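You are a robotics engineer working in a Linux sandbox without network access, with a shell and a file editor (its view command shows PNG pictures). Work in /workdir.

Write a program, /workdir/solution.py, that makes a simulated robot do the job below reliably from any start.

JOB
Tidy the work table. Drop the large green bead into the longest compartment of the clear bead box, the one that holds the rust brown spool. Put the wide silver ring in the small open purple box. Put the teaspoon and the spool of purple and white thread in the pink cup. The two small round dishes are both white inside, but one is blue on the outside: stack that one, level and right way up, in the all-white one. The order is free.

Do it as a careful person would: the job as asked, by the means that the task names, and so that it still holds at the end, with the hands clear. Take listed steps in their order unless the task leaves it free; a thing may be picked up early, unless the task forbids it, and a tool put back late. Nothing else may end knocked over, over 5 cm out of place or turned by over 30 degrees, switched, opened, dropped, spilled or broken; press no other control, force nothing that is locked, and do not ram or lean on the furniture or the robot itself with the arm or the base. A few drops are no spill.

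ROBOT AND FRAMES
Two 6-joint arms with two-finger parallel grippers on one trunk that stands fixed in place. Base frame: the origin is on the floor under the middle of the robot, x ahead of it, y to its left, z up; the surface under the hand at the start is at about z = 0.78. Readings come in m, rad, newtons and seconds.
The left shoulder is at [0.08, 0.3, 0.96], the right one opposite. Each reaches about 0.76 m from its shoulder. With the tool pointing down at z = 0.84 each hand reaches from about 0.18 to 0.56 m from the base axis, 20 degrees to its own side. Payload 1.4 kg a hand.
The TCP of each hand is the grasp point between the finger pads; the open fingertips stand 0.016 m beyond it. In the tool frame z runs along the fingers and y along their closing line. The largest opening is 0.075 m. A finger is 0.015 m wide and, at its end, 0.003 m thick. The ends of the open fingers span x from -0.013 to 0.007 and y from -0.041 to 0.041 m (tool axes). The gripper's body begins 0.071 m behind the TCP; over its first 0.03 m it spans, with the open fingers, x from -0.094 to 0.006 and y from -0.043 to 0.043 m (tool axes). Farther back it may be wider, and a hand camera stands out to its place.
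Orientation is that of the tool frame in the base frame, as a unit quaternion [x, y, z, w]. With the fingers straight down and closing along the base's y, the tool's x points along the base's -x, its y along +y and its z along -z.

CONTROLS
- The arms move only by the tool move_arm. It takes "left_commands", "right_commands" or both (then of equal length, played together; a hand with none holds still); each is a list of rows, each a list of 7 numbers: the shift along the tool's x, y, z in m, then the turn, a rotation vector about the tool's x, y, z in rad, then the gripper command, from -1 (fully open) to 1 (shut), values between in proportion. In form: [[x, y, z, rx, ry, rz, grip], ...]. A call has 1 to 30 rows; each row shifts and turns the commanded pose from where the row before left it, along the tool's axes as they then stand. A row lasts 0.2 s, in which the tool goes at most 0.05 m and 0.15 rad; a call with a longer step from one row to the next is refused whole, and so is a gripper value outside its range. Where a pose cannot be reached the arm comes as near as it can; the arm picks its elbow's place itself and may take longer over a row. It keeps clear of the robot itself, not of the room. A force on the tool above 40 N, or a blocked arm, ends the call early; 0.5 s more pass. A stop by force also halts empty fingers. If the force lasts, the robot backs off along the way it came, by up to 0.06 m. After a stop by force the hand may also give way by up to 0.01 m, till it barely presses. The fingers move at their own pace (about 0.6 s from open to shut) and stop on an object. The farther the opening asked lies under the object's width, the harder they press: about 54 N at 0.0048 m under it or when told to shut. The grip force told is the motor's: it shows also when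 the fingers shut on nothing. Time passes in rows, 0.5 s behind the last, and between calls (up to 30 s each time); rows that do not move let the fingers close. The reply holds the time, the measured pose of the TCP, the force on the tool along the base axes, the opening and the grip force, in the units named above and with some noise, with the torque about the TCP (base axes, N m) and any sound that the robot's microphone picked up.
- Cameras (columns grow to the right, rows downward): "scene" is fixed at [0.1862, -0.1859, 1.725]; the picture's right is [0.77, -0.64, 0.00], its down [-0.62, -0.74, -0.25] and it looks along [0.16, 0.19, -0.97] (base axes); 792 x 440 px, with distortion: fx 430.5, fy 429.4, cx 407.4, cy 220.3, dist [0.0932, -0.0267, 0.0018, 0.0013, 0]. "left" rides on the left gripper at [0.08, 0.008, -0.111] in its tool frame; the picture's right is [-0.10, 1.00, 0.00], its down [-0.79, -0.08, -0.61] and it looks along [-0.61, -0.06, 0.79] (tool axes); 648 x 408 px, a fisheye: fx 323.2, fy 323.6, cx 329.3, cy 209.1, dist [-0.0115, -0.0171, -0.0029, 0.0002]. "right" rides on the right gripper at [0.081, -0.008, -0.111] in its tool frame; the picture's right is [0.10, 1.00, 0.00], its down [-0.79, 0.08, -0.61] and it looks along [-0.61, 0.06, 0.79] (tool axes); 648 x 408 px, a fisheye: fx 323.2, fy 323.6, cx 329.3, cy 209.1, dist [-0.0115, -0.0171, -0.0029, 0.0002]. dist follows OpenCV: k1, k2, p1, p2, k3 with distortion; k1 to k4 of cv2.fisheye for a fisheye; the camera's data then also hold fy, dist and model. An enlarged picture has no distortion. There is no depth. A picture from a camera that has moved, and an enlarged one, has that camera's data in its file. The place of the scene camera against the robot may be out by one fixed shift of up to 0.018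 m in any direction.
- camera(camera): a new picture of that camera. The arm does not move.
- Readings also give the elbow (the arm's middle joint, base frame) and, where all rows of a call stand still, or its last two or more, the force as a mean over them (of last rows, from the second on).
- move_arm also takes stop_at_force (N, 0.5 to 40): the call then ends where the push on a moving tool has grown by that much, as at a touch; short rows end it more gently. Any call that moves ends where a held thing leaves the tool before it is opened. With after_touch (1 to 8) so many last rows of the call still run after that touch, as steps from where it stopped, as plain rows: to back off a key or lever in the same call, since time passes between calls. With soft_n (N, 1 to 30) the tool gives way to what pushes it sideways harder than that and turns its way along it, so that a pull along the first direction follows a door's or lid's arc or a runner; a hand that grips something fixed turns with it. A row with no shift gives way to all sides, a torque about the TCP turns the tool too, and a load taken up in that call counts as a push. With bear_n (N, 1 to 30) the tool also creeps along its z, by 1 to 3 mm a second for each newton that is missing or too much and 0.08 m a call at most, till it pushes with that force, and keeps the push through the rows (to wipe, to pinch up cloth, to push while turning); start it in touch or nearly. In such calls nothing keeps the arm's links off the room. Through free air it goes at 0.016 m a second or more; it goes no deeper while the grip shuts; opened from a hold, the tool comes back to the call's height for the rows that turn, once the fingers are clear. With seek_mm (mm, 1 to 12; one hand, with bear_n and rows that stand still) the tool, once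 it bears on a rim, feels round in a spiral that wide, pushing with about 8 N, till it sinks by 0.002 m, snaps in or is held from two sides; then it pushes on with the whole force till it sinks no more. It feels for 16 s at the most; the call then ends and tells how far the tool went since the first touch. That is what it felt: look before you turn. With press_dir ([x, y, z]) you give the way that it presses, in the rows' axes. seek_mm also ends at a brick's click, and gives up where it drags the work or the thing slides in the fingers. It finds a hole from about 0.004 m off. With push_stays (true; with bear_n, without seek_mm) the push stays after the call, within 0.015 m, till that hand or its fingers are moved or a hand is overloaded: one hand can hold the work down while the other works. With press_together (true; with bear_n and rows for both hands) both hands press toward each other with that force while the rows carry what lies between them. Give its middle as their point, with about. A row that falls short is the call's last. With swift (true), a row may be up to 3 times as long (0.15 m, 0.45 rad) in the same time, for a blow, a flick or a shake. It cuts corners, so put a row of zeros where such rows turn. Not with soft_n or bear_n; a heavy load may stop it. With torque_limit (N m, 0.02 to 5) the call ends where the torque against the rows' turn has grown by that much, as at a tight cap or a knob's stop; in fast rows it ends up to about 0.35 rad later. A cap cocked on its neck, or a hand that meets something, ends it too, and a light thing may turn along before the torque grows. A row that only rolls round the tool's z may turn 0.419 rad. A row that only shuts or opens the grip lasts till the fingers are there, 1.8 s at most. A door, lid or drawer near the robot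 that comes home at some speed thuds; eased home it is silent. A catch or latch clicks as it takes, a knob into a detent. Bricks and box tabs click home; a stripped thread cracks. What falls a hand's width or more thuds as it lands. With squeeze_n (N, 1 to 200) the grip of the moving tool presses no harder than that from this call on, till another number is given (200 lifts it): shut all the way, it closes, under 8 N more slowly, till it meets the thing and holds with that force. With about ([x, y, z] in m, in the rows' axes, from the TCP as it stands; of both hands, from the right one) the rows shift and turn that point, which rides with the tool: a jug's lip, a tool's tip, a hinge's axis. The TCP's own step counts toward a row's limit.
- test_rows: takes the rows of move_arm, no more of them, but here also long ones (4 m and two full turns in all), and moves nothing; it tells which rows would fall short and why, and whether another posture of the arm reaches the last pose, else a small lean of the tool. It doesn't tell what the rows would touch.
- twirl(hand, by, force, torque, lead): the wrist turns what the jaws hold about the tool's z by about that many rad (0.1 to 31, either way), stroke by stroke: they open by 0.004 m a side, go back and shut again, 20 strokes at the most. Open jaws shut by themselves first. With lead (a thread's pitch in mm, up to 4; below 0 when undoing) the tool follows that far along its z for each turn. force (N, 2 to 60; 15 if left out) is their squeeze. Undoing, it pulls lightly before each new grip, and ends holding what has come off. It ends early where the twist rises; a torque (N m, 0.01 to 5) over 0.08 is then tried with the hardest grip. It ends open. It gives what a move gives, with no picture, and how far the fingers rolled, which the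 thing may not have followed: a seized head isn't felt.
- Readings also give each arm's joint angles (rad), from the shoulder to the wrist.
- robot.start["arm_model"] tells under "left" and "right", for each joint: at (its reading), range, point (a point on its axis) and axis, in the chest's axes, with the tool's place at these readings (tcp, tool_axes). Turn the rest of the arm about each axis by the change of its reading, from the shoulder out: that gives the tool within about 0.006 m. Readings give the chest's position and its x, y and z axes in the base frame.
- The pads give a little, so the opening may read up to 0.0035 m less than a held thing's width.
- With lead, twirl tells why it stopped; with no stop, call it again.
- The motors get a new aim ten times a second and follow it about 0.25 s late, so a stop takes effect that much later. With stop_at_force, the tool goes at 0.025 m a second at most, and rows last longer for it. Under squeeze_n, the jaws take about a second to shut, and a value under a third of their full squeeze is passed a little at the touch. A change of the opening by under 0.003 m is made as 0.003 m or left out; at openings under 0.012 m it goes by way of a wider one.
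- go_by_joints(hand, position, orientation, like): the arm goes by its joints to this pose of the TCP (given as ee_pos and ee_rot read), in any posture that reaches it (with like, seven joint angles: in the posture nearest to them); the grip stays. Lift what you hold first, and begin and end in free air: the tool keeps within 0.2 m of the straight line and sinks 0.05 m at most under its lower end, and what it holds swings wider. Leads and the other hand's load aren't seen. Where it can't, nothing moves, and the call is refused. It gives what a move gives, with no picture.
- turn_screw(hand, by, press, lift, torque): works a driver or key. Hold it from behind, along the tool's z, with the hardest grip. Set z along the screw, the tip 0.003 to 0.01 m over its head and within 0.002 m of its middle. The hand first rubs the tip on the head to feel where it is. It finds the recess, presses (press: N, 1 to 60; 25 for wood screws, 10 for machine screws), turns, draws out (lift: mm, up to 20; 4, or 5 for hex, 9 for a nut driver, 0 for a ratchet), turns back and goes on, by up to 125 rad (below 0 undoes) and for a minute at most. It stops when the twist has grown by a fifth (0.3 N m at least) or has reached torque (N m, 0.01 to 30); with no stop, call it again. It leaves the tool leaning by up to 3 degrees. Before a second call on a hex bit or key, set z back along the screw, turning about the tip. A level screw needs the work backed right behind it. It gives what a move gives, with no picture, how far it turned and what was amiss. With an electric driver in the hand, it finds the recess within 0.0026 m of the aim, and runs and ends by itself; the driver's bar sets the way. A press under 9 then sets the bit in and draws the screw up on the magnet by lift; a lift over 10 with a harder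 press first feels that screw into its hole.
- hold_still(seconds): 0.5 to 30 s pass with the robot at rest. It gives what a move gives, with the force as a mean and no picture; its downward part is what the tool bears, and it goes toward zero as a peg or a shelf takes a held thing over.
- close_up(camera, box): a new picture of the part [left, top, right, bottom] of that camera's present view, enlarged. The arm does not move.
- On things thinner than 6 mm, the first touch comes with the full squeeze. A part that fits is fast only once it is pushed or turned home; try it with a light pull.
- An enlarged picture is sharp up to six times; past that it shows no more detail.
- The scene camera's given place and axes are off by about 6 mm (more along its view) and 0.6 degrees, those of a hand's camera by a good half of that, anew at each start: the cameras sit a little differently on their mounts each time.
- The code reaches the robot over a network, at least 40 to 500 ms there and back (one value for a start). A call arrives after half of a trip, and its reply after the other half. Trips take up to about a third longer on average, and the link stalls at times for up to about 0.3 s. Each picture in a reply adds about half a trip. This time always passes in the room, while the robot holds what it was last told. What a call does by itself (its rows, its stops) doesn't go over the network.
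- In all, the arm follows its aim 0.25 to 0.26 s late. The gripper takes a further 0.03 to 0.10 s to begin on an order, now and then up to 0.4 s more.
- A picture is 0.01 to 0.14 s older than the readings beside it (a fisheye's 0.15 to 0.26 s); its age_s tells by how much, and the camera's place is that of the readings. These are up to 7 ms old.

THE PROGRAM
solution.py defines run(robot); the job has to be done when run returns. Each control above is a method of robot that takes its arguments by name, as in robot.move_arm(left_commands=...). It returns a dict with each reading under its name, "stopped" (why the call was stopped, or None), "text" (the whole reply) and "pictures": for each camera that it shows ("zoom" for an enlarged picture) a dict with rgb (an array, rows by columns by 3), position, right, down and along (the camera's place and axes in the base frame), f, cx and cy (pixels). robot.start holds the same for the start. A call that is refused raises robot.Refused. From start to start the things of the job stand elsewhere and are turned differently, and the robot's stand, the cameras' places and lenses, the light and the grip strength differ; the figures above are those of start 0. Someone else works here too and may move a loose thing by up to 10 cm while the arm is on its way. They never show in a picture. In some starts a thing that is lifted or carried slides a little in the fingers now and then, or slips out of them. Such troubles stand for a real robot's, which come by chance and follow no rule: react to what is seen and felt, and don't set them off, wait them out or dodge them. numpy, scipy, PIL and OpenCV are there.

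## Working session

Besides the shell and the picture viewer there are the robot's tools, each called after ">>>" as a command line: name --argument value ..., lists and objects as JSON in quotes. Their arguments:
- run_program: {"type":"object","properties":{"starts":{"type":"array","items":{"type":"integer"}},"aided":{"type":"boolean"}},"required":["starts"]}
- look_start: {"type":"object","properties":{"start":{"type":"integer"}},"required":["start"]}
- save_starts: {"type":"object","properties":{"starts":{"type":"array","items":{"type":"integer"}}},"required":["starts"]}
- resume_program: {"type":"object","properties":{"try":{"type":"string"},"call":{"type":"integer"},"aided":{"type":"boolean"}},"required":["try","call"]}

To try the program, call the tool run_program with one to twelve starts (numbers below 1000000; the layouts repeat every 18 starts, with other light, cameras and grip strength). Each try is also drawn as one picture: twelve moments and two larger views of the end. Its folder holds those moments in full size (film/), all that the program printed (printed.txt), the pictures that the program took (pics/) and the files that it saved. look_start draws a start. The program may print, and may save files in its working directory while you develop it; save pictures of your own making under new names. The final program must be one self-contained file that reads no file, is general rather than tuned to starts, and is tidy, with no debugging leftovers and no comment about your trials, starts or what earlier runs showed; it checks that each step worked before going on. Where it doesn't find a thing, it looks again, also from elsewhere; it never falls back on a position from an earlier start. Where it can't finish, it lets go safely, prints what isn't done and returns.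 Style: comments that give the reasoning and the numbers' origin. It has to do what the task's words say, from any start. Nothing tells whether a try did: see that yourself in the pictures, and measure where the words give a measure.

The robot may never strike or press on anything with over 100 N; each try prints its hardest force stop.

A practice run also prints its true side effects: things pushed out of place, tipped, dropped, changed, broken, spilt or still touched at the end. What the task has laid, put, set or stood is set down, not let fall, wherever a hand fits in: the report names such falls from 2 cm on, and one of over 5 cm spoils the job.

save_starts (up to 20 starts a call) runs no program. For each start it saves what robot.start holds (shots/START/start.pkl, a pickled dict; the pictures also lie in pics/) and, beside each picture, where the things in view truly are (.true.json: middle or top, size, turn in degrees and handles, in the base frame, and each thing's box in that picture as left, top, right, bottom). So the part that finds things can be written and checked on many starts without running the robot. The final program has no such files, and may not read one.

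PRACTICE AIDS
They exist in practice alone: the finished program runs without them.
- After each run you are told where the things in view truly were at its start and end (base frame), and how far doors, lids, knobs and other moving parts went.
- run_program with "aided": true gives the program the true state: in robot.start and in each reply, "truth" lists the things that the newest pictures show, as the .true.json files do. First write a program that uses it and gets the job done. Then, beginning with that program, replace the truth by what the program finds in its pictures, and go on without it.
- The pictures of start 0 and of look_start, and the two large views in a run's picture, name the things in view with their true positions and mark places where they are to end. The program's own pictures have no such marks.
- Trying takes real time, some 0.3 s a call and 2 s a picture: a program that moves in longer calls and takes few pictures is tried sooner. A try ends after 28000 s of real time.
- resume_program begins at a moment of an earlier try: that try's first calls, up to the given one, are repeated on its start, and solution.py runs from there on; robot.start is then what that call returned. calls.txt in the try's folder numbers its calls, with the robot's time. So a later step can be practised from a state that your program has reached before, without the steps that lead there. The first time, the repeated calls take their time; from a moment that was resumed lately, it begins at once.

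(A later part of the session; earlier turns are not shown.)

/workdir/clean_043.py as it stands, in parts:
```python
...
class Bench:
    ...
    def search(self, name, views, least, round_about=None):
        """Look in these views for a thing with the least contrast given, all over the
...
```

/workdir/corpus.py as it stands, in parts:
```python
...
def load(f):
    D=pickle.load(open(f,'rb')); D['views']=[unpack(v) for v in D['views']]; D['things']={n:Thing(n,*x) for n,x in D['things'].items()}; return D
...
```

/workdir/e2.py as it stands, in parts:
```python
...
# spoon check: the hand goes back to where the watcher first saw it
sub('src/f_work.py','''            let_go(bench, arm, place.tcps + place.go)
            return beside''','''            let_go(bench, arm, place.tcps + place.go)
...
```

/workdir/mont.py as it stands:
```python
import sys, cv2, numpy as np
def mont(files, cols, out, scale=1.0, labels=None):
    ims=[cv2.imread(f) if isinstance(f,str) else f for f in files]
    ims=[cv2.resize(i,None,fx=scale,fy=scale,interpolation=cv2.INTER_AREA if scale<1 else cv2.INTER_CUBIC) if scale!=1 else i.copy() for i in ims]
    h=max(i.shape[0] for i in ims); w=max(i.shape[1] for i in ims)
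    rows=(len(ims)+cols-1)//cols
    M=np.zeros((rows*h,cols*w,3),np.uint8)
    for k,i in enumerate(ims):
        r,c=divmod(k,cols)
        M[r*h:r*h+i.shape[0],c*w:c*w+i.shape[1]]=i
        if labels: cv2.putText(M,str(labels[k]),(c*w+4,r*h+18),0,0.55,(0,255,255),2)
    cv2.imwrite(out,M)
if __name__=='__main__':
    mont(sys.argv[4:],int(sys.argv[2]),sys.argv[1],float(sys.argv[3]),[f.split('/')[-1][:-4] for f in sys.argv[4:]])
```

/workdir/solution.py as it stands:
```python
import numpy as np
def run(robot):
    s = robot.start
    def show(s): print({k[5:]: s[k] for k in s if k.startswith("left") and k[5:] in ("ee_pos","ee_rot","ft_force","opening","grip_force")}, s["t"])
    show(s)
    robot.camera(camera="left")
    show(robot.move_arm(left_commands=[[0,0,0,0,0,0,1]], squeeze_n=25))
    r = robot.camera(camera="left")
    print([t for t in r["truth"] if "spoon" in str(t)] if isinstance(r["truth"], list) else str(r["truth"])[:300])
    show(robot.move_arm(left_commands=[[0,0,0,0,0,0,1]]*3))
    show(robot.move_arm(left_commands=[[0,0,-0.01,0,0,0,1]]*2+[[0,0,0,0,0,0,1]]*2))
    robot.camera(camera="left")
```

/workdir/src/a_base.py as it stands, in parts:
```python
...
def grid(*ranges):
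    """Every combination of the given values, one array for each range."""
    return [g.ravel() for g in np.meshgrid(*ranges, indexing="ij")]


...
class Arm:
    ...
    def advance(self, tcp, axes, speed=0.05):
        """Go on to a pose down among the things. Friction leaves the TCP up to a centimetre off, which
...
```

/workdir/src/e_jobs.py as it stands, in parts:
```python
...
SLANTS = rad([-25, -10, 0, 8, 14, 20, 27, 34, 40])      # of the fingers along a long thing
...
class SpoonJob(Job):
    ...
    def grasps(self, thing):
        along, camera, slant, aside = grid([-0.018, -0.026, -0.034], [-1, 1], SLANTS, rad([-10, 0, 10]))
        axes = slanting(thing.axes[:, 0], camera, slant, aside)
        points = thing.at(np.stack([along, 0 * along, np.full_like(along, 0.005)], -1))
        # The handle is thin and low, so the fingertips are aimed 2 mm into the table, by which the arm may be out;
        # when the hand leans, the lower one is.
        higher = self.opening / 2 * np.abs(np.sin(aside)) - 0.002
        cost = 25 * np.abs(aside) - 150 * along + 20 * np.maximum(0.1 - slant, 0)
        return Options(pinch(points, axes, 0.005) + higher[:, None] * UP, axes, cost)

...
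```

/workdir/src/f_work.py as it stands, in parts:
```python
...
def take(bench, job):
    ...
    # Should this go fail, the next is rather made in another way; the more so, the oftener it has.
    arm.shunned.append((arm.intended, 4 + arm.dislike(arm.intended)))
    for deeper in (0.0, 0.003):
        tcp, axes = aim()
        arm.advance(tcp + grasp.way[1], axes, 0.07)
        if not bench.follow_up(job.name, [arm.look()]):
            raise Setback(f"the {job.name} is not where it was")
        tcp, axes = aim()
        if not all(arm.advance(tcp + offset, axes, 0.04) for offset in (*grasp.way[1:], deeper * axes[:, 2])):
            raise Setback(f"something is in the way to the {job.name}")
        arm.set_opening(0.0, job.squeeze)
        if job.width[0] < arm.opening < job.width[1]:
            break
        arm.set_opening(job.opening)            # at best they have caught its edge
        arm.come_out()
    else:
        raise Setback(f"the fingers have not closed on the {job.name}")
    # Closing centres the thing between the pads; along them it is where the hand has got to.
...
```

```bash
cd /workdir; cp clean_043.py solution.py; sed -n '/GRASP spoon/,/PLACE spoon/p' runs/045_start424/trace.txt | cut -c1-150; sed -n '/GRASP spoon/,/PLACE spoon/p' runs/045_start422/trace.txt | cut -c1-150
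cat > spoonlean.py <<'E'
import glob,re,sys,numpy as np,pickle
rows=[]
for f in sorted(glob.glob('runs/*/trace.txt')):
    if int(f.split('/')[1][:3])<int(sys.argv[1]): continue
    try: LOG=pickle.load(open(f.replace('trace.txt','log.pkl'),'rb'))
    except Exception as e: continue
    L=open(f).read().split('\n'); on=False
    for i,l in enumerate(L):
        if 'GRASP spoon' in l:
            on=True; m=re.search(r'GRASP spoon (\S+) (\S+) \[(.*?)\] h(\S+) t(\d+)',l)
            if not m: on=False; continue
            g=m
        elif 'GRASP' in l: on=False
        if on and 'opening' in l and '(0.0, 25)' in l:
            n=int(l.split()[0]); o=float(re.search(r'\(0.0, 25\) (\S+)',l).group(1))
            e=next(x for x in LOG if x[1]==n and x[0]=='move_arm')
            from scipy.spatial.transform import Rotation as R
            A=R.from_quat(e[3][g.group(2)+'_ee_rot']).as_matrix()
            rest='\n'.join(L[i+1:]); rest=rest.split('GRASP')[0]
            lost='left the fingers' in rest
            rows.append((f.split('/')[1],g.group(2)[0],int(g.group(5)),round(np.degrees(np.arcsin(A[2,1])),1),round(1000*o,1),lost))
a=np.array([abs(r[3]) for r in rows]); o=np.array([r[4] for r in rows]); lost=np.array([r[5] for r in rows])
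for lo,hi in ((0,3),(3,6),(6,20)):
    k=(a>=lo)&(a<hi); print(lo,hi,k.sum(),'bad close',(k&((o<2)|(o>13))).sum(),'thin',(k&(o<4.5)).sum(),'lost',(k&lost).sum())
for r in rows:
    if abs(r[3])>5 or r[4]<4.5 or r[5]: print(r)
E
python3 spoonlean.py 20
```

```text
209 p57 345.3 GRASP spoon 1 right [ 0.327 -0.091  0.795] h59 t34 camz+47 cpu3
210 p57 348.8   opening r (0.028,) 0.0281 0.2 [ 0.2517 -0.5259  0.9803]
213 p58 352.7   look r (-1.3 -4.1 -1.4)
213 p58 352.7 follow_up True spoon [ 0.343 -0.063  0.787] c0.83 s1.00 err(1.3 0.2 0.2) 1
214 p58 355.6   adv r (0.9 1.4 0.5) lead (-1.8 -1.8 -4.8) z0.8300 F [ 1. -2.  1.]
215 p59 355.6   look r (-0.8 -5.3 -1.0)
215 p59 355.6 follow_up True spoon [ 0.344 -0.061  0.787] c0.82 s1.00 err(2.4 1.9 0.2) 0
216 p59 357.5   adv r (-0.9 0.3 1.4) lead (1.7 3.3 -0.9) z0.8291 F [-2. -2.  1.]
217 p59 359.3   adv r (-0.1 -1.0 -0.6) lead (-2.0 -0.7 -3.2) z0.8051 F [ 2. -0.  1.]
220 p59 362.5   adv r (0.3 0.4 -2.8) lead (-1.9 -0.9 -8.1) z0.7973 F [-3. -3. 12.]
221 p59 364.4   opening r (0.0, 25) 0.0065 26.5 [ 0.3297 -0.0876  0.7967]
222 p59 366.8 PLACE spoon -2 [ 0.509 -0.131  0.902] h90 t50 camz+132 low0.802 held (-19.9 -0.0 24.8) [-0.83  0.    0.56] [-0.56  0.   -0.83] c0.00 ope
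204 p54 367.8 GRASP spoon -19 left [0.483 0.006 0.797] h-20 t14 camz+94 cpu0
205 p54 369.3   opening l (0.028,) 0.0277 0.1 [0.2458 0.5196 0.9797]
208 p55 373.7   look l (-0.1 0.6 -1.1)
208 p55 373.7 follow_up True spoon [ 0.456 -0.008  0.787] c0.83 s0.55 err(1.6 -0.4 0.2) 1
210 p55 378.1   adv l (-0.4 -1.2 -0.3) lead (3.2 0.5 -1.0) z0.8332 F [-4.  3. -1.]
211 p56 378.1   look l (-1.4 -0.4 -1.5)
211 p56 378.1 follow_up True spoon [ 0.456 -0.008  0.787] c0.74 s0.58 err(1.5 -0.1 0.2) 1
212 p56 380.1   adv l (0.4 -0.2 -0.8) lead (1.5 -0.3 -3.1) z0.8337 F [-5.  2. -0.]
213 p56 382.2   adv l (0.3 1.6 -0.2) lead (-1.0 0.4 -8.9) z0.8072 F [0. 1. 2.]
216 p56 385.7   adv l (-0.5 0.2 -2.7) lead (-1.9 1.9 -12.0) z0.7997 F [ 3. -2.  6.]
217 p56 387.6   opening l (0.0, 25) 0.0068 41.6 [0.4829 0.0068 0.7982]
218 p56 390.3 PLACE spoon -7 [ 0.486 -0.202  0.901] h-29 t85 camz-70 low0.802 held (32.5 -0.3 5.7) [ 0.98 -0.   -0.17] [-0.17 -0.17 -0.97] c0.00 open 
0 3 42 bad close 0 thin 0 lost 0
3 6 4 bad close 0 thin 0 lost 0
6 20 19 bad close 2 thin 2 lost 0
('021_start9', 'l', 14, np.float64(5.1), 7.0, False)
('022_start16', 'r', 41, np.float64(9.9), 6.3, False)
('022_start17', 'l', 9, np.float64(-10.4), 6.3, False)
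('022_start9', 'l', 20, np.float64(5.2), 6.7, False)
('026_start59', 'r', 17, np.float64(11.1), 6.3, False)
('026_start61', 'l', 9, np.float64(11.0), 6.9, False)
('026_start62', 'l', 14, np.float64(-11.2), 0.0, False)
('026_start62', 'l', 14, np.float64(-11.0), 7.0, False)
('026_start62', 'r', 14, np.float64(10.9), 6.1, False)
('026_start63', 'l', 14, np.float64(5.2), 7.0, False)
('028_start70', 'l', 9, np.float64(-8.6), 6.9, False)
('028_start71', 'l', 10, np.float64(-10.5), 6.5, False)
('029_start65', 'r', 17, np.float64(13.0), 6.3, False)
('030_start89', 'l', 9, np.float64(-10.3), 6.8, False)
('031_start106', 'r', 35, np.float64(9.0), 6.6, False)
('031_start111', 'l', 9, np.float64(-11.7), 6.7, False)
('040_start314', 'l', 14, np.float64(-11.4), 1.5, False)
('040_start314', 'l', 14, np.float64(-10.6), 6.6, False)
('040_start323', 'l', 9, np.float64(-10.5), 6.5, False)
('042_start17', 'l', 9, np.float64(-10.5), 6.5, False)
('042_start314', 'l', 14, np.float64(-10.7), 7.0, False)
('045_start422', 'l', 14, np.float64(-10.5), 6.8, False)
```

```bash
cd /workdir; python3 - <<'E'
import pickle,numpy as np,glob
LOG=pickle.load(open('runs/045_start424/log.pkl','rb'))
for x in LOG:
    if x[0]=='move_arm' and 216<=x[1]<=222:
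        r=x[3]; print(x[1],r['right_ee_pos'],r['right_ft_force'],r['right_joint angles'],np.round(np.array(x[2]['right_commands'])[:,:3]*1000,1).tolist())
# force stops in all logged runs
for f in sorted(glob.glob('runs/*/log.pkl')):
    if int(f.split('/')[1][:3])<18: continue
    try: L=pickle.load(open(f,'rb'))
    except Exception: continue
    for x in L:
        if x[0]=='move_arm' and x[3].get('stopped'): print(f,x[1],x[3]['stopped'][:90])
E
grep -l "was stopped" runs/*/printed.txt
```

```text
216 [0.329, -0.0866, 0.827] [-2.1, -2.2, 1.1] [0.593, 0.18, 0.0, 2.349, 0.086, 1.314, -0.382] [[-5.1, -0.3, 0.0], [-4.7, 0.6, 1.3], [0.0, 0.0, 0.0]]
217 [0.3279, -0.0862, 0.8022] [1.6, -0.2, 1.1] [0.599, 0.253, 0.0, 2.389, -0.033, 1.319, -0.374] [[3.9, 0.7, -0.5], [5.2, 0.2, 4.9], [4.4, -0.1, 6.6], [4.4, -0.1, 6.6], [2.2, -0.0, 3.3], [0.0, 0.0, 0.0]]
218 [0.3279, -0.0878, 0.7948] [-1.6, -0.9, 7.0] [0.595, 0.278, 0.0, 2.396, -0.058, 1.318, -0.382] [[3.3, -0.9, 3.5], [3.1, -0.1, 4.6], [0.0, 0.0, 0.0]]
219 [0.3275, -0.0872, 0.7948] [-2.1, -1.9, 8.6] [0.597, 0.278, 0.0, 2.396, -0.058, 1.318, -0.382] [[0.7, 1.0, 2.4], [0.0, 0.0, 0.0]]
220 [0.3277, -0.0873, 0.7946] [-3.1, -3.0, 11.8] [0.593, 0.278, 0.0, 2.4, -0.066, 1.312, -0.374] [[1.2, -0.5, 2.0], [0.0, 0.0, 0.0]]
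221 [0.33, -0.0849, 0.7945] [-1.5, -2.0, 7.8] [0.593, 0.283, 0.0, 2.405, -0.091, 1.311, -0.372] [[0.0, 0.0, 0.0]]
222 [0.3299, -0.0861, 0.8539] [-0.5, 0.1, -3.9] [0.595, 0.11, 0.0, 2.297, 0.206, 1.318, -0.38] [[-5.2, -1.8, -1.3], [-7.4, -1.0, -7.4], [-6.4, -0.1, -9.2], [-6.4, -0.1, -9.2], [-6.4, -0.1, -9.2], [-6.4, -0.1, -9.2], [-6.4, -0.1, -9.2], [-3.2, -0.0, -4.6], [0.0, 0.0, 0.0]]
runs/018_start13/log.pkl 137 stopped in row 6 (right hand): the held thing left the tool; the commanded pose is now the
runs/018_start2/log.pkl 215 stopped in row 6 (right hand): the held thing left the tool; the commanded pose is now the
runs/018_start7/log.pkl 208 stopped in row 4 (left hand): the held thing left the tool; the commanded pose is now the 
runs/019_start1/log.pkl 187 stopped in row 7 (left hand): the held thing left the tool; the commanded pose is now the 
runs/019_start1/log.pkl 212 stopped in row 8 (right hand): the held thing left the tool; the commanded pose is now the
runs/019_start3/log.pkl 248 stopped in row 9 (left hand): the held thing left the tool; the commanded pose is now the 
runs/021_start15/log.pkl 108 stopped in row 6 (left hand): the held thing left the tool; the commanded pose is now the 
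runs/021_start15/log.pkl 239 stopped in row 5 (left hand): the held thing left the tool; the commanded pose is now the 
runs/022_start10/log.pkl 142 stopped in row 7 (right hand): the held thing left the tool; the commanded pose is now the
runs/022_start10/log.pkl 194 stopped in row 10 (right hand): the held thing left the tool; the commanded pose is now th
runs/022_start10/log.pkl 246 stopped in row 8 (left hand): the held thing left the tool; the commanded pose is now the 
runs/022_start16/log.pkl 142 stopped in row 4 (right hand): the held thing left the tool; the commanded pose is now the
runs/022_start16/log.pkl 170 stopped in row 7 (right hand): the held thing left the tool; the commanded pose is now the
runs/023_start10/log.pkl 122 stopped in row 7 (right hand): the held thing left the tool; the commanded pose is now the
runs/023_start3/log.pkl 62 stopped in row 7 (right hand): the held thing left the tool; the commanded pose is now the
runs/023_start3/log.pkl 115 stopped in row 8 (right hand): the held thing left the tool; the commanded pose is now the
runs/024_start16/log.pkl 62 stopped in row 5 (right hand): the held thing left the tool; the commanded pose is now the
runs/026_start58/log.pkl 162 stopped in row 7 (left hand): the held thing left the tool; the commanded pose is now the 
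runs/026_start59/log.pkl 129 stopped in row 5 (right hand): the held thing left the tool; the commanded pose is now the
runs/026_start59/log.pkl 234 stopped in row 8 (right hand): the held thing left the tool; the commanded pose is now the
runs/026_start59/log.pkl 259 stopped in row 7 (left hand): the held thing left the tool; the commanded pose is now the 
runs/026_start61/log.pkl 238 stopped in row 7 (right hand): the held thing left the tool; the commanded pose is now the
runs/026_start61/log.pkl 314 stopped in row 8 (left hand): the held thing left the tool; the commanded pose is now the 
runs/026_start61/log.pkl 342 stopped in row 7 (left hand): the held thing left the tool; the commanded pose is now the 
runs/026_start61/log.pkl 388 stopped in row 8 (left hand): the held thing left the tool; the commanded pose is now the 
runs/026_start62/log.pkl 252 stopped in row 7 (left hand): the held thing left the tool; the commanded pose is now the 
runs/028_start64/log.pkl 243 stopped in row 1 (right hand): the force on the tool passed its limit at 40 N (the reading
runs/028_start67/log.pkl 203 stopped in row 4 (right hand): the held thing left the tool; the commanded pose is now the
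runs/028_start70/log.pkl 190 stopped in row 8 (right hand): the held thing left the tool; the commanded pose is now the
runs/028_start70/log.pkl 364 stopped in row 8 (right hand): the held thing left the tool; the commanded pose is now the
runs/028_start70/log.pkl 467 stopped in row 6 (right hand): the held thing left the tool; the commanded pose is now the
runs/029_start70/log.pkl 129 stopped in row 8 (right hand): the held thing left the tool; the commanded pose is now the
runs/029_start79/log.pkl 168 stopped in row 6 (right hand): the held thing left the tool; the commanded pose is now the
runs/030_start103/log.pkl 223 stopped in row 7 (right hand): the held thing left the tool; the commanded pose is now the
runs/031_start109/log.pkl 189 stopped in row 8 (left hand): the held thing left the tool; the commanded pose is now the 
runs/031_start111/log.pkl 209 stopped in row 10 (left hand): the held thing left the tool; the commanded pose is now the
runs/036_start146/log.pkl 192 stopped in row 9 (right hand): the held thing left the tool; the commanded pose is now the
runs/036_start164/log.pkl 145 stopped in row 10 (right hand): the held thing left the tool; the commanded pose is now th
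runs/036_start164/log.pkl 170 stopped in row 10 (right hand): the held thing left the tool; the commanded pose is now th
runs/010_start12/printed.txt
runs/010_start16/printed.txt
runs/010_start7/printed.txt
runs/013_start16/printed.txt
runs/013_start7/printed.txt
runs/018_start13/printed.txt
runs/018_start2/printed.txt
runs/018_start7/printed.txt
runs/019_start1/printed.txt
runs/019_start3/printed.txt
runs/021_start15/printed.txt
runs/022_start10/printed.txt
runs/022_start16/printed.txt
runs/023_start10/printed.txt
runs/023_start3/printed.txt
runs/024_start16/printed.txt
runs/026_start58/printed.txt
runs/026_start59/printed.txt
runs/026_start61/printed.txt
runs/026_start62/printed.txt
runs/028_start64/printed.txt
runs/028_start67/printed.txt
runs/028_start70/printed.txt
runs/029_start70/printed.txt
runs/029_start79/printed.txt
runs/030_start103/printed.txt
runs/031_start109/printed.txt
runs/031_start111/printed.txt
runs/032_start207/printed.txt
runs/036_start146/printed.txt
runs/036_start164/printed.txt
runs/038_start313/printed.txt
runs/043_start414/printed.txt
runs/043_start416/printed.txt
runs/044_start424/printed.txt
```

```bash
cd /workdir; cat plan_test.py | head -60; cat fake.py | head -40; cat off.py | head -40; cat t63.py | head -30
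```

```text
exec(open('off.py').read())
from common import load
import copy
def describe(arm,o):
    z=o.axes[:,2]; q=arm.kin.solve(o.tcps,o.axes); f,r=B.clearances(arm,q[None],0.03 if not hasattr(describe,'op') else describe.op,describe.skip)
    return 'z%.3f h%d t%d camz%+.0f sl%.2f f%.0f r%.0f'%(o.tcps[2],np.degrees(heading_of(z)),np.degrees(np.arccos(np.clip(-z[2],-1,1))),1000*(o.axes@CAMERA_SEAT)[2],arm.slack(q),f[0]*1e3,r[0]*1e3)
def make(i):
    s,TT=load(i); T={}
    for c in TT: T.update({NAMES.get(k,k):v for k,v in TT[c].items()})
    B=Bench(Fake(s))
    for a in B.arms:
        q=posture(a,*PARKED); a.aim=q-a.zeros; a.readings[a.name+'_joint angles']=np.insert(a.aim,2,0)
    for n,k in TN.items():
        t=T[k]; p=pos(t).copy(); p[2]=t['foot_top_z'][0] if 'foot_top_z' in t else .784; R=turn(rad(t['yaw'])*UP) if SHAPES[n].period else np.eye(3)
        if n=='bead box': p=p-R@[0,CELL_Y,0]
        B.things[n]=Thing(n,p,R)
    c=B.things['blue dish'].position; B.scale=mkslab(dict(middle=c+[-.018,0,.0005],half=np.array([.11,.085]),axes=np.eye(3)))
    B.mat=mkslab(dict(middle=np.array([c[0]+.0,c[1]+.29,MAT]),half=np.array([.125,.39]),axes=np.eye(3))); B.first_things=list(B.things.values())
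    lp=plane_points(REACH_LOW,REACH_HIGH,VOXEL,TABLE); P=lp[:,:,None]+np.arange(0,.18,VOXEL)[:,None]*UP-c*[1,1,0]
    taken=((np.hypot(P[...,0]-.03,P[...,1]+.205)<.076)&(P[...,2]<.9))|((abs(P[...,0]+.06)<.035)&(abs(P[...,1]+.205)<.04)&(P[...,2]<.84))
    B.clutter=distance_transform_edt(~taken)*VOXEL-VOXEL/2
    return B
for i in map(int,sys.argv[2:]):
    B=make(i)
    for job in JOBS:
        t=time.time()
        if job.name[:3] not in sys.argv[1] and sys.argv[1]!='all':
            if job.name=='spool':
                R=turn([0,-np.pi/2,0]); B.things['spool']=Thing('spool',B.things['cup'].at(np.array([.0,0,CUP_FLOOR+SPOOL_HALF]))-R@SHAPES['spool'].middle,R)
            elif job.name!='spoon': B.things.pop(job.name)
            continue
        tot,arm,g=plan_grasp(B,job)
        if g is None: print(i,job.name,'NO GRASP'); continue
        if tot<-500:
            arm.held=B.things.pop(job.name).into(g.tcps,g.axes); arm.taken_at=(g.tcps,g.axes,arm.held); o=plan_laying(B,arm,job)
            B.things[job.name]=th=arm.held.out_of(o.tcps,o.axes); arm.held=None; B.laid_anew.add(job.name)
            tot,arm,g2=plan_grasp(B,job); print(i,job.name,'RELAY',(o.tcps-g.tcps).round(2),np.degrees(turn_between(g.axes,o.axes)[2]).round(),round(tot)); g=g2
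        held=B.things[job.name].into(g.tcps,g.axes); sc,p=plan_place(B,arm,job,held)
        describe.skip=(job.name,); describe.op=job.opening; a=describe(arm,g); describe.op=job.width[1]+.006
        th=held.out_of(p.tcps,p.axes); low=th.at(th.shape.points)[:,2].min()
        print(i,job.name[:5],arm.name[0],a,'->',describe(arm,p),'low%.3f sc%.0f tot%.0f %.0fs'%(low,sc,tot,time.time()-t))
        B.things.pop(job.name)
        if job.name=='spool':
            R=turn([0,-np.pi/2,0]); B.things['spool']=Thing('spool',B.things['cup'].at(np.array([.0,0,CUP_FLOOR+SPOOL_HALF]))-R@SHAPES['spool'].middle,R)
"""replay of a clean run (no log): views from the pictures' json"""
from off import *
import json, os
def pic(f):
    p=json.load(open(f[:-3]+'json')); p={k:np.array(v) if isinstance(v,list) and k!='dist' else v for k,v in p.items()}
    p['rgb']=cv2.imread(f)[...,::-1].copy(); return p
def fake_run(d):
    st=pickle.load(open('shots/%s/start.pkl'%d.split('start')[-1],'rb'))
    B=Bench(Fake(st)); A={a.name:a for a in B.arms}; seat={}
    for n,a in A.items():
        p=pic(f'{d}/pics/000_{n}.png'); seat[n]=View(a,p).seat; a.wood=None
    files=sorted((f for f in glob.glob(d+'/pics/*.png') if not f.split('/')[-1].startswith('000')),key=lambda f:int(f.split('/')[-1].split('_')[0]))
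    def view(f,opening=0.075):
        if isinstance(f,int): f=next(x for x in files if int(x.split('/')[-1].split('_')[0])==f)
        n=f[:-4].split('_')[-1]; a=A[n]; p=pic(f)
        tool=np.array([p['right'],p['down'],p['along']]).T@seat[n][1].T; u,_,vt=np.linalg.svd(tool); tool=u@vt
        q=a.kin.solve(p['position']-tool@seat[n][0]+a.kin.shift,tool)
        a.readings[n+'_joint angles']=np.insert(q,2,0); a.readings[n+'_opening']=opening; a.aim=q
        v=View(a,p); v.file=f
        if a.grain is not None: v.ok=a.grain.locate(v)
        return v
    V=[view(f) for f in files[:22]]; c=d+'/cal.pkl'
    if not os.path.exists(c):
        calibrate(B.arms,V); pickle.dump(([(a.offsets,a.mount,a.kin.shift) for a in B.arms],[v.play for v in V]),open(c,'wb'))
    X,P=pickle.load(open(c,'rb'))
    for a,x in zip(B.arms,X): a.offsets,a.mount,a.kin.shift=x
    for v,p in zip(V,P): v.play=p; v.place()
    B.take_stock(V)
    return B,view
"""offline: load a logged run and rebuild arms/views"""
import pickle, glob, sys, time, cv2, numpy as np
from mont import mont
def source():
    return ''.join(open(f).read() for f in sorted(glob.glob('/workdir/src/[a-j]_*.py')))
exec(compile(source(),'sol','exec'))
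NAMES={'large green ceramic bead':'bead','wide silver ring':'ring','flat bracelet box':'box','long cell of the bead box':'cell','bead spoon':'spoon','weighing cup':'cup','spool of purple and white waxed thread':'spool','dish for finished pieces':'blue','trinket dish':'white'}
class Fake:
    class Refused(Exception): pass
    def __init__(s,st): s.start=st
def truth_of(r):
    t=r.get('truth') or []
    if isinstance(t,dict): t=t.get('things',t)
    return {NAMES.get(k['name'],k['name']):k for k in t}
def load_run(d,limit=None):
    log=pickle.load(open(d+'/log.pkl','rb')); rd=dict(log[0][3]); rb=Fake(log[0][3])
    arms={n:Arm(rb,n,rd) for n in('left','right')}; views=[]; T=truth_of(log[0][3])
    files=sorted((f for f in glob.glob(d+'/pics/*.png') if not f.split('/')[-1].startswith('000') and not f.endswith('scene.png') and not f.endswith('zoom.png')),key=lambda f:int(f.split('/')[-1].split('_')[0]))
    k=0
    for name,n,kw,r in log[1:]:
        if name=='note': continue
        if name=='camera':
            c=kw['camera']
            if c=='scene': continue
            p=dict(r['pictures'][c]); p['rgb']=cv2.imread(files[k])[...,::-1].copy()
            v=View(arms[c],p); v.file=files[k]; v.n=n; k+=1; T.update(truth_of(r)); v.truth=dict(T); views.append(v)
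            if limit and k>=limit: break
        elif name in('move_arm','hold_still'): rd.update(r)
    return log,list(arms.values()),views,T
def pos(t): return np.array(t.get('centre') or t['top'])
def bgr(v): return np.ascontiguousarray(v.rgb[...,::-1])

def calibrated(d):
    import os
    log,arms,views,T=load_run(d,22); f=d+'/cal.pkl'
    if not os.path.exists(f):
        calibrate(arms,views); pickle.dump(([(a.offsets,a.mount,a.kin.shift) for a in arms],[v.play for v in views]),open(f,'wb'))
    A,P=pickle.load(open(f,'rb'))
    for a,x in zip(arms,A): a.offsets,a.mount,a.kin.shift=x
    for v,p in zip(views,P): v.play=p; v.place()
from corpus import *
def job(f):
    D=load(f); T=D['things']; cup=T['cup']; v=D['views'][2]; v.colour('wood'); spool=T['spool']
    n=fit(cup,[v],cup.level_ways); n=n if n.contrast>FAIR else cup; spoon=n.named('standing spoon')
    v.take_changes_for('silver',D['views'][:2])
    away=distance_transform_edt(~v.covered([cup.at(CUP_HULL*[1.1,1.1,1]),n.at(CUP_HULL*[1.1,1.1,1]),spool.at(spool.shape.points)]))*np.linalg.norm(spoon.middle-v.position)/v.focal[0]
    cone=v.covered([spoon.at(spoon.shape.points)])
    ch=(v.colour('silver')>float(sys.argv[1]))&v.clear&cone&(away>0)
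    S=cv2.connectedComponents(ch.astype(np.uint8))[1]
    Ls=sorted([(away[S==k].max()*1000,k) for k in np.unique(S[(away<.0025)&(S>0)])],reverse=True)+[(0,-1)]*2
    im=cv2.cvtColor(as_bytes(v.colour('silver')*v.clear*(away>0)*(.5+.5*cone)+.2*cone),cv2.COLOR_GRAY2BGR); im[S==Ls[0][1]]=0,255,0; im[S==Ls[1][1]]=0,0,255
    c=v.pixels(cup.position+.1*UP); im=np.hstack([crop(bgr(v),c,110,.6),crop(im,c,110,.6)]); cv2.putText(im,'%.0f %.0f'%(Ls[0][0],Ls[1][0]),(134,12),0,.4,(0,255,255),1)
    return Ls[0][0],Ls[1][0],im
if __name__=='__main__':
    with mp.Pool(3) as p: R=p.map(job,sorted(glob.glob('/tmp/corp/watch_*')),1)
    R.sort(key=lambda r:r[0]); print('first',[round(r[0]) for r in R]); ims=[r[2] for r in R[:12]]
    R.sort(key=lambda r:-r[1]); print('second',[round(r[1]) for r in R]); ims+=[r[2] for r in R[:18]]
    cv2.imwrite('/tmp/s1.png',np.vstack([np.hstack(ims[k:k+6]) for k in range(0,len(ims),6)]))
```

```bash
cd /workdir; cp src/e_jobs.py /tmp/e_old.py
sed -i "s/return 'z%.3f h%d t%d camz%+.0f sl%.2f f%.0f r%.0f'%(o.tcps\[2\],/return 'lean%.0f z%.3f h%d t%d camz%+.0f sl%.2f f%.0f r%.0f'%(np.degrees(np.arcsin(o.axes[2,1])),o.tcps[2],/" plan_test.py
sed -i "s/if job.name\[:3\] not in sys.argv\[1\] and sys.argv\[1\]!='all':/if job.name not in sys.argv[1].split(',') and sys.argv[1]!='all':/" plan_test.py
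(python3 plan_test.py spoon $(seq 0 17) 2>&1 | cut -c1-150) > /tmp/old.txt; cat /tmp/old.txt
```

```text
0 spoon r lean-0 z0.795 h-18 t7 camz+121 sl0.37 f8 r29 -> lean0 z0.889 h0 t77 camz-53 sl0.73 f10 r26 low0.802 sc-2 tot1 2s
1 spoon l lean0 z0.794 h0 t0 camz+111 sl0.64 f8 r28 -> lean0 z0.899 h-105 t80 camz+98 sl0.15 f9 r35 low0.810 sc-10 tot-9 1s
2 spoon l lean-0 z0.795 h-110 t19 camz+132 sl0.23 f8 r38 -> lean-0 z0.893 h-75 t74 camz-49 sl0.48 f10 r34 low0.796 sc1 tot2 3s
3 spoon l lean-10 z0.796 h-88 t9 camz+109 sl0.28 f7 r38 -> lean0 z0.897 h-90 t80 camz-60 sl0.45 f13 r27 low0.796 sc-2 tot-10 1s
4 spoon l lean0 z0.795 h58 t7 camz+121 sl0.64 f8 r27 -> lean-0 z0.889 h-105 t77 camz-53 sl0.30 f10 r26 low0.802 sc-2 tot1 4s
5 spoon r lean-10 z0.797 h8 t12 camz+119 sl0.25 f7 r55 -> lean0 z0.892 h0 t77 camz-53 sl0.69 f12 r28 low0.796 sc0 tot-5 3s
6 spoon l lean-0 z0.795 h-121 t14 camz+127 sl0.40 f8 r38 -> lean0 z0.893 h-105 t76 camz-51 sl0.27 f12 r31 low0.796 sc1 tot2 3s
7 spoon l lean0 z0.795 h93 t8 camz+121 sl0.68 f8 r25 -> lean0 z0.889 h-90 t77 camz-53 sl0.38 f10 r26 low0.802 sc-2 tot1 2s
8 spoon l lean-10 z0.796 h-67 t9 camz+109 sl0.19 f7 r55 -> lean0 z0.896 h-90 t80 camz-60 sl0.37 f17 r25 low0.810 sc-7 tot-15 1s
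9 spoon l lean0 z0.795 h31 t14 camz+127 sl0.37 f8 r53 -> lean-0 z0.893 h-90 t76 camz-51 sl0.48 f12 r31 low0.796 sc1 tot2 3s
10 spoon r lean0 z0.794 h59 t39 camz+34 sl0.52 f8 r24 -> lean0 z0.899 h90 t45 camz+135 sl0.39 f8 r50 low0.796 sc-1 tot-0 3s
11 spoon r lean10 z0.797 h78 t12 camz+119 sl0.27 f7 r34 -> lean0 z0.892 h0 t77 camz-53 sl0.39 f12 r28 low0.796 sc0 tot-5 2s
12 spoon l lean0 z0.795 h-171 t8 camz+121 sl0.34 f8 r55 -> lean-0 z0.889 h-105 t77 camz-53 sl0.38 f10 r26 low0.802 sc-2 tot-2 2s
13 spoon r lean0 z0.795 h-20 t20 camz+132 sl0.25 f8 r38 -> lean0 z0.893 h0 t74 camz-49 sl0.66 f10 r34 low0.796 sc1 tot2 3s
14 spoon l lean0 z0.795 h-116 t14 camz+127 sl0.51 f8 r27 -> lean-0 z0.893 h-90 t76 camz-51 sl0.42 f12 r31 low0.796 sc1 tot2 2s
15 spoon l lean0 z0.795 h-90 t7 camz+121 sl0.24 f8 r37 -> lean0 z0.891 h-90 t77 camz-53 sl0.48 f12 r28 low0.796 sc0 tot2 2s
16 spoon r lean10 z0.796 h95 t41 camz+33 sl0.55 f7 r26 -> lean0 z0.904 h89 t59 camz+125 sl0.30 f11 r55 low0.796 sc1 tot-4 3s
17 spoon l lean-10 z0.796 h-90 t9 camz+109 sl0.33 f7 r25 -> lean0 z0.896 h-45 t80 camz-60 sl0.55 f17 r25 low0.802 sc-4 tot-10 1s
```

```bash
cd /workdir; python3 - <<'E'
p='src/e_jobs.py'; s=open(p).read()
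s=s.replace("""        along, camera, slant, aside = grid([-0.018, -0.026, -0.034], [-1, 1], SLANTS, rad([-10, 0, 10]))
""","""        along, camera, slant, aside = grid([-0.018, -0.026, -0.034], [-1, 1], SLANTS, rad([-10, -5, 0, 5, 10]))
""")
s=s.replace("""        cost = 25 * np.abs(aside) - 150 * along + 20 * np.maximum(0.1 - slant, 0)
""","""        # The more the pads lean, the sooner they roll the flat handle onto its edge.
        cost = 300 * aside ** 2 - 150 * along + 20 * np.maximum(0.1 - slant, 0)
""")
open(p,'w').write(s)
E
(python3 plan_test.py spoon 1 3 5 8 11 16 17 2>&1 | cut -c1-150)
```

```text
1 spoon l lean0 z0.794 h0 t0 camz+111 sl0.64 f8 r28 -> lean0 z0.899 h-105 t80 camz+98 sl0.15 f9 r35 low0.810 sc-10 tot-9 1s
3 spoon l lean-5 z0.795 h-88 t4 camz+111 sl0.25 f8 r29 -> lean0 z0.895 h-75 t80 camz-60 sl0.50 f17 r25 low0.802 sc-5 tot-10 1s
5 spoon l lean-0 z0.795 h-43 t34 camz+47 sl0.73 f8 r39 -> lean0 z0.902 h-105 t65 camz+118 sl0.12 f6 r36 low0.810 sc-12 tot-9 2s
8 spoon l lean-10 z0.796 h-67 t9 camz+109 sl0.19 f7 r55 -> lean0 z0.896 h-90 t80 camz-60 sl0.37 f17 r25 low0.810 sc-7 tot-20 1s
11 spoon r lean10 z0.797 h78 t12 camz+119 sl0.27 f7 r34 -> lean0 z0.892 h0 t77 camz-53 sl0.39 f12 r28 low0.796 sc0 tot-9 2s
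16 spoon r lean5 z0.796 h93 t27 camz+62 sl0.77 f8 r24 -> lean0 z0.889 h90 t68 camz+116 sl0.35 f10 r30 low0.796 sc-3 tot-3 3s
17 spoon l lean-5 z0.795 h-90 t4 camz+111 sl0.29 f8 r17 -> lean0 z0.895 h-45 t80 camz-60 sl0.55 f17 r25 low0.802 sc-5 tot-14 1s
```

```bash
cd /workdir; sed -i 's/cost = 300 \* aside \*\* 2 - 150 \* along/cost = 30 * np.abs(aside) - 150 * along/' src/e_jobs.py; (python3 plan_test.py spoon 1 3 5 8 11 16 17 2>&1 | cut -c1-150)
```

```text
1 spoon l lean0 z0.794 h0 t0 camz+111 sl0.64 f8 r28 -> lean0 z0.899 h-105 t80 camz+98 sl0.15 f9 r35 low0.810 sc-10 tot-9 1s
3 spoon l lean-5 z0.795 h-88 t4 camz+111 sl0.25 f8 r29 -> lean0 z0.895 h-75 t80 camz-60 sl0.50 f17 r25 low0.802 sc-5 tot-11 1s
5 spoon r lean-10 z0.797 h8 t12 camz+119 sl0.25 f7 r55 -> lean0 z0.892 h0 t77 camz-53 sl0.69 f12 r28 low0.796 sc0 tot-6 3s
8 spoon l lean-10 z0.796 h-67 t9 camz+109 sl0.19 f7 r55 -> lean0 z0.896 h-90 t80 camz-60 sl0.37 f17 r25 low0.810 sc-7 tot-16 1s
11 spoon r lean10 z0.797 h78 t12 camz+119 sl0.27 f7 r34 -> lean0 z0.892 h0 t77 camz-53 sl0.39 f12 r28 low0.796 sc0 tot-5 3s
16 spoon r lean5 z0.796 h93 t27 camz+62 sl0.77 f8 r24 -> lean0 z0.889 h90 t68 camz+116 sl0.35 f10 r30 low0.796 sc-3 tot-4 3s
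17 spoon l lean-10 z0.796 h-90 t9 camz+109 sl0.33 f7 r25 -> lean0 z0.896 h-45 t80 camz-60 sl0.55 f17 r25 low0.802 sc-4 tot-11 1s
```

```bash
cd /workdir; python3 - <<'E'
p='src/f_work.py'; s=open(p).read()
old="""        if not all(arm.advance(tcp + offset, axes, 0.04) for offset in (*grasp.way[1:], deeper * axes[:, 2])):
"""
new="""        # The last centimetre is slow, since the fingertips may meet the hard table at its end.
        legs = (grasp.way[1], 0.04), (grasp.way[2], 0.04), (deeper * axes[:, 2], 0.015)
        if not all(arm.advance(tcp + offset, axes, speed) for offset, speed in legs):
"""
assert old in s
s=s.replace(old,new); open(p,'w').write(s)
E
diff /tmp/e_old.py src/e_jobs.py; ./build.sh dev/full.py
```

```text
309c309
<         along, camera, slant, aside = grid([-0.018, -0.026, -0.034], [-1, 1], SLANTS, rad([-10, 0, 10]))
---
>         along, camera, slant, aside = grid([-0.018, -0.026, -0.034], [-1, 1], SLANTS, rad([-10, -5, 0, 5, 10]))
315c315,316
<         cost = 25 * np.abs(aside) - 150 * along + 20 * np.maximum(0.1 - slant, 0)
---
>         # The more the pads lean, the sooner they roll the flat handle onto its edge.
>         cost = 30 * np.abs(aside) - 150 * along + 20 * np.maximum(0.1 - slant, 0)
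2312 solution.py
```

>>> run_program --starts '[424,422,425,416]' --aided true

```text
start 424: the program ran to its end; ended at 478 s after 285 calls; force stops 0; side effects: none; picture: runs/051_start424/film.png
truly, at the start (base frame, m): large green ceramic bead middle [0.442, 0.18, 0.787], turned -60.0 degrees; long cell of the bead box top [0.71, 0.05, 0.786], turned -90.0 degrees; wide silver ring middle [0.403, 0.137, 0.783], turned 86.0 degrees; flat bracelet box middle [0.501, 0.07, 0.793], turned 99.0 degrees; bead spoon middle [0.342, -0.063, 0.787], turned 59.0 degrees; weighing cup middle [0.507, -0.152, 0.818], turned -177.0 degrees; spool of purple and white waxed thread middle [0.35, -0.205, 0.799], turned 20.0 degrees; dish for finished pieces middle [0.708, -0.235, 0.814], turned -90.0 degrees; trinket dish middle [0.471, -0.345, 0.792], turned 98.0 degrees; bead scale tare button middle [0.604, -0.29, 0.803], slid to -0.0 (shut 0.0, open 0.002); start key of the ultrasonic cleaner middle [0.633, -0.44, 0.831], slid to -0.0 (shut 0.0, open 0.002); bead scale middle [0.69, -0.235, 0.793], turned -90.0 degrees; silver flower link middle [0.661, 0.157, 0.787], turned -10.0 degrees; start key of the UV lamp middle [0.665, 0.475, 0.869], slid to -0.0 (shut 0.0, open 0.002); silver flower link middle [0.659, 0.149, 0.789], turned -114.0 degrees; silver flower link middle [0.658, 0.135, 0.787], turned -48.0 degrees
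truly, at the end (base frame, m): large green ceramic bead middle [0.712, -0.018, 0.795], turned -128.0 degrees; long cell of the bead box top [0.71, 0.05, 0.786], turned -90.0 degrees; wide silver ring middle [0.504, 0.069, 0.786], turned 174.0 degrees; flat bracelet box middle [0.501, 0.07, 0.793], turned 99.0 degrees; bead spoon middle [0.504, -0.122, 0.853], turned -93.0 degrees; weighing cup middle [0.507, -0.152, 0.818], turned -177.0 degrees; spool of purple and white waxed thread middle [0.505, -0.155, 0.829], turned -56.0 degrees; dish for finished pieces middle [0.476, -0.345, 0.803], turned -105.0 degrees; trinket dish middle [0.471, -0.345, 0.792], turned 98.0 degrees; brass bangle middle [0.43, 0.65, 0.784], turned -90.0 degrees; lid middle [0.615, -0.59, 0.874], turned -90.0 degrees; jar of wooden beads middle [0.615, -0.59, 0.829], turned -90.0 degrees; lid middle [0.615, -0.685, 0.874], turned -90.0 degrees; start key of the ultrasonic cleaner middle [0.633, -0.44, 0.831], slid to -0.0 (shut 0.0, open 0.002); mould of pink resin gel middle [0.605, 0.65, 0.788], turned -90.0 degrees; jar of turquoise glass beads middle [0.615, -0.685, 0.829], turned -90.0 degrees
truly, parts that move: bead scale tare button slides from 0 (shut) to 2 (open) mm: -0 at the start, -0 to -0 on the way, -0 at the end; start key of the ultrasonic cleaner slides from 0 (shut) to 2 (open) mm: -0 at the start, -0 to -0 on the way, -0 at the end; start key of the UV lamp slides from 0 (shut) to 2 (open) mm: -0 at the start, -0 to -0 on the way, -0 at the end; lid of the ultrasonic cleaner turns from 0 (shut) to 102 (open) degrees: -0 at the start, -0 to -0 on the way, -0 at the end
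Setback with the blue dish: the blue dish is not where it was.
The bead is in the bead box.
The ring is in the purple box.
The blue dish is in the white dish.
The spool is in the cup.
The spoon is in the cup.
calls 285 cpu 82

start 422: the program ran to its end; ended at 461 s after 268 calls; force stops 0; side effects: none; picture: runs/051_start422/film.png
truly, at the start (base frame, m): large green ceramic bead middle [0.456, 0.15, 0.787], turned -104.0 degrees; long cell of the bead box top [0.71, 0.05, 0.786], turned -90.0 degrees; wide silver ring middle [0.449, 0.286, 0.783], turned 88.0 degrees; flat bracelet box middle [0.366, 0.165, 0.793], turned -30.0 degrees; bead spoon middle [0.454, -0.008, 0.787], turned -157.0 degrees; weighing cup middle [0.455, -0.184, 0.818], turned -174.0 degrees; spool of purple and white waxed thread middle [0.318, -0.095, 0.799], turned -86.0 degrees; dish for finished pieces middle [0.708, -0.235, 0.814], turned -90.0 degrees; trinket dish middle [0.452, -0.351, 0.792], turned 107.0 degrees; bead scale tare button middle [0.604, -0.29, 0.803], slid to -0.0 (shut 0.0, open 0.002); start key of the ultrasonic cleaner middle [0.633, -0.44, 0.831], slid to -0.0 (shut 0.0, open 0.002); bead scale middle [0.69, -0.235, 0.793], turned -90.0 degrees; silver flower link middle [0.659, 0.149, 0.789], turned -114.0 degrees; start key of the UV lamp middle [0.665, 0.475, 0.869], slid to -0.0 (shut 0.0, open 0.002); silver flower link middle [0.658, 0.135, 0.787], turned -48.0 degrees; silver flower link middle [0.672, 0.156, 0.788], turned -42.0 degrees
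truly, at the end (base frame, m): large green ceramic bead middle [0.704, -0.055, 0.795], turned 79.0 degrees; long cell of the bead box top [0.71, 0.05, 0.786], turned -90.0 degrees; wide silver ring middle [0.367, 0.168, 0.786], turned 60.0 degrees; flat bracelet box middle [0.366, 0.165, 0.793], turned -30.0 degrees; bead spoon middle [0.445, -0.169, 0.853], turned 79.0 degrees; weighing cup middle [0.454, -0.182, 0.818], turned -174.0 degrees; spool of purple and white waxed thread middle [0.456, -0.189, 0.829], turned -83.0 degrees; dish for finished pieces middle [0.453, -0.354, 0.803], turned -110.0 degrees; trinket dish middle [0.45, -0.351, 0.792], turned 107.0 degrees; lid middle [0.615, -0.59, 0.874], turned -90.0 degrees; jar of wooden beads middle [0.615, -0.59, 0.829], turned -90.0 degrees; start key of the ultrasonic cleaner middle [0.633, -0.44, 0.831], slid to -0.0 (shut 0.0, open 0.002); jar of turquoise glass beads middle [0.615, -0.685, 0.829], turned -90.0 degrees
truly, parts that move: bead scale tare button slides from 0 (shut) to 2 (open) mm: -0 at the start, -0 to -0 on the way, -0 at the end; start key of the ultrasonic cleaner slides from 0 (shut) to 2 (open) mm: -0 at the start, -0 to -0 on the way, -0 at the end; start key of the UV lamp slides from 0 (shut) to 2 (open) mm: -0 at the start, -0 to -0 on the way, -0 at the end; lid of the ultrasonic cleaner turns from 0 (shut) to 102 (open) degrees: -0 at the start, -0 to -0 on the way, -0 at the end; tray of the UV lamp slides from 0 (shut) to 92 (open) mm: 0 at the start, 0 to 0 on the way, 0 at the end
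The bead is in the bead box.
The ring is in the purple box.
The blue dish is in the white dish.
The spool is in the cup.
The spoon is in the cup.
calls 268 cpu 77

start 425: the program ran to its end; ended at 445 s after 281 calls; force stops 0; side effects: none; picture: runs/051_start425/film.png
truly, at the start (base frame, m): large green ceramic bead middle [0.435, 0.18, 0.787], turned 103.0 degrees; long cell of the bead box top [0.66, 0.15, 0.786], turned -90.0 degrees; wide silver ring middle [0.332, 0.35, 0.783], turned -69.0 degrees; flat bracelet box middle [0.282, 0.105, 0.793], turned -178.0 degrees; bead spoon middle [0.442, 0.049, 0.787], turned 130.0 degrees; weighing cup middle [0.412, -0.141, 0.818], turned 150.0 degrees; spool of purple and white waxed thread middle [0.296, -0.067, 0.799], turned 179.0 degrees; dish for finished pieces middle [0.658, -0.135, 0.814], turned -90.0 degrees; trinket dish middle [0.413, -0.305, 0.792], turned -87.0 degrees; start key of the ultrasonic cleaner middle [0.583, -0.34, 0.831], slid to -0.0 (shut 0.0, open 0.002); bead scale tare button middle [0.554, -0.19, 0.803], slid to -0.0 (shut 0.0, open 0.002); silver flower link middle [0.609, 0.249, 0.789], turned -114.0 degrees; silver flower link middle [0.608, 0.235, 0.787], turned -48.0 degrees; silver flower link middle [0.619, 0.245, 0.788], turned -70.0 degrees; silver flower link middle [0.622, 0.256, 0.788], turned -42.0 degrees; lid middle [0.565, -0.49, 0.874], turned -90.0 degrees
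truly, at the end (base frame, m): large green ceramic bead middle [0.664, 0.088, 0.793], turned -152.0 degrees; long cell of the bead box top [0.66, 0.15, 0.786], turned -90.0 degrees; wide silver ring middle [0.28, 0.105, 0.786], turned 21.0 degrees; flat bracelet box middle [0.282, 0.105, 0.793], turned -178.0 degrees; bead spoon middle [0.449, -0.14, 0.846], turned -134.0 degrees; weighing cup middle [0.416, -0.142, 0.818], turned 150.0 degrees; spool of purple and white waxed thread middle [0.41, -0.14, 0.829], turned -163.0 degrees; dish for finished pieces middle [0.413, -0.306, 0.803], turned -113.0 degrees; trinket dish middle [0.409, -0.304, 0.792], turned -85.0 degrees; lid middle [0.565, -0.49, 0.874], turned -90.0 degrees; lid middle [0.565, -0.585, 0.874], turned -90.0 degrees; jar of wooden beads middle [0.565, -0.49, 0.829], turned -90.0 degrees; jar of turquoise glass beads middle [0.565, -0.585, 0.829], turned -90.0 degrees; start key of the ultrasonic cleaner middle [0.583, -0.34, 0.831], slid to -0.0 (shut 0.0, open 0.002)
truly, parts that move: start key of the ultrasonic cleaner slides from 0 (shut) to 2 (open) mm: -0 at the start, -0 to -0 on the way, -0 at the end; bead scale tare button slides from 0 (shut) to 2 (open) mm: -0 at the start, -0 to -0 on the way, -0 at the end; lid of the ultrasonic cleaner turns from 0 (shut) to 102 (open) degrees: -0 at the start, -0 to -0 on the way, -0 at the end; start key of the UV lamp slides from 0 (shut) to 2 (open) mm: -0 at the start, -0 to -0 on the way, -0 at the end; tray of the UV lamp slides from 0 (shut) to 92 (open) mm: 0 at the start, 0 to 0 on the way, 0 at the end
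Setback with the bead: the bead is not where it was.
The bead is in the bead box.
The ring is in the purple box.
The blue dish is in the white dish.
The spool is in the cup.
The spoon is in the cup.
calls 281 cpu 86

start 416: the program ran to its end; ended at 629 s after 375 calls; force stops 0; side effects: none; picture: runs/051_start416/film.png
truly, at the start (base frame, m): large green ceramic bead middle [0.487, 0.198, 0.787], turned 96.0 degrees; long cell of the bead box top [0.76, 0.1, 0.786], turned -90.0 degrees; wide silver ring middle [0.432, 0.172, 0.783], turned 0.0 degrees; flat bracelet box middle [0.435, 0.266, 0.793], turned 1.0 degrees; bead spoon middle [0.403, -0.077, 0.787], turned -110.0 degrees; weighing cup middle [0.569, 0.025, 0.818], turned 58.0 degrees; spool of purple and white waxed thread middle [0.521, -0.122, 0.799], turned 48.0 degrees; dish for finished pieces middle [0.758, -0.185, 0.814], turned -90.0 degrees; trinket dish middle [0.47, -0.299, 0.792], turned -92.0 degrees; bead scale tare button middle [0.654, -0.24, 0.803], slid to -0.0 (shut 0.0, open 0.002); start key of the ultrasonic cleaner middle [0.683, -0.39, 0.831], slid to -0.0 (shut 0.0, open 0.002); silver flower link middle [0.709, 0.199, 0.789], turned -114.0 degrees; silver flower link middle [0.711, 0.207, 0.787], turned -10.0 degrees; silver flower link middle [0.708, 0.185, 0.787], turned -48.0 degrees; silver flower link middle [0.722, 0.206, 0.788], turned -42.0 degrees; silver flower link middle [0.719, 0.195, 0.788], turned -70.0 degrees
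truly, at the end (base frame, m): large green ceramic bead middle [0.769, 0.085, 0.795], turned -51.0 degrees; long cell of the bead box top [0.76, 0.1, 0.786], turned -90.0 degrees; wide silver ring middle [0.433, 0.265, 0.786], turned 179.0 degrees; flat bracelet box middle [0.435, 0.266, 0.793], turned 1.0 degrees; bead spoon middle [0.573, -0.003, 0.853], turned 98.0 degrees; weighing cup middle [0.569, 0.025, 0.818], turned 58.0 degrees; spool of purple and white waxed thread middle [0.57, 0.028, 0.829], turned -59.0 degrees; dish for finished pieces middle [0.475, -0.299, 0.803], turned -78.0 degrees; trinket dish middle [0.47, -0.299, 0.792], turned -91.0 degrees; brass bangle middle [0.48, 0.7, 0.784], turned -90.0 degrees; lid middle [0.665, -0.54, 0.874], turned -90.0 degrees; lid middle [0.665, -0.635, 0.874], turned -90.0 degrees; jar of wooden beads middle [0.665, -0.54, 0.829], turned -90.0 degrees
truly, parts that move: bead scale tare button slides from 0 (shut) to 2 (open) mm: -0 at the start, -0 to -0 on the way, -0 at the end; start key of the ultrasonic cleaner slides from 0 (shut) to 2 (open) mm: -0 at the start, -0 to -0 on the way, -0 at the end; lid of the ultrasonic cleaner turns from 0 (shut) to 102 (open) degrees: -0 at the start, -0 to -0 on the way, -0 at the end; start key of the UV lamp slides from 0 (shut) to 2 (open) mm: -0 at the start, -0 to -0 on the way, -0 at the end
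Setback with the spool: the spool is not where it was.
Setback with the spool: the spool cannot be put down as it is held.
The bead is in the bead box.
The ring is in the purple box.
The blue dish is in the white dish.
The spool is in the cup.
The spoon is in the cup.
calls 375 cpu 95
```

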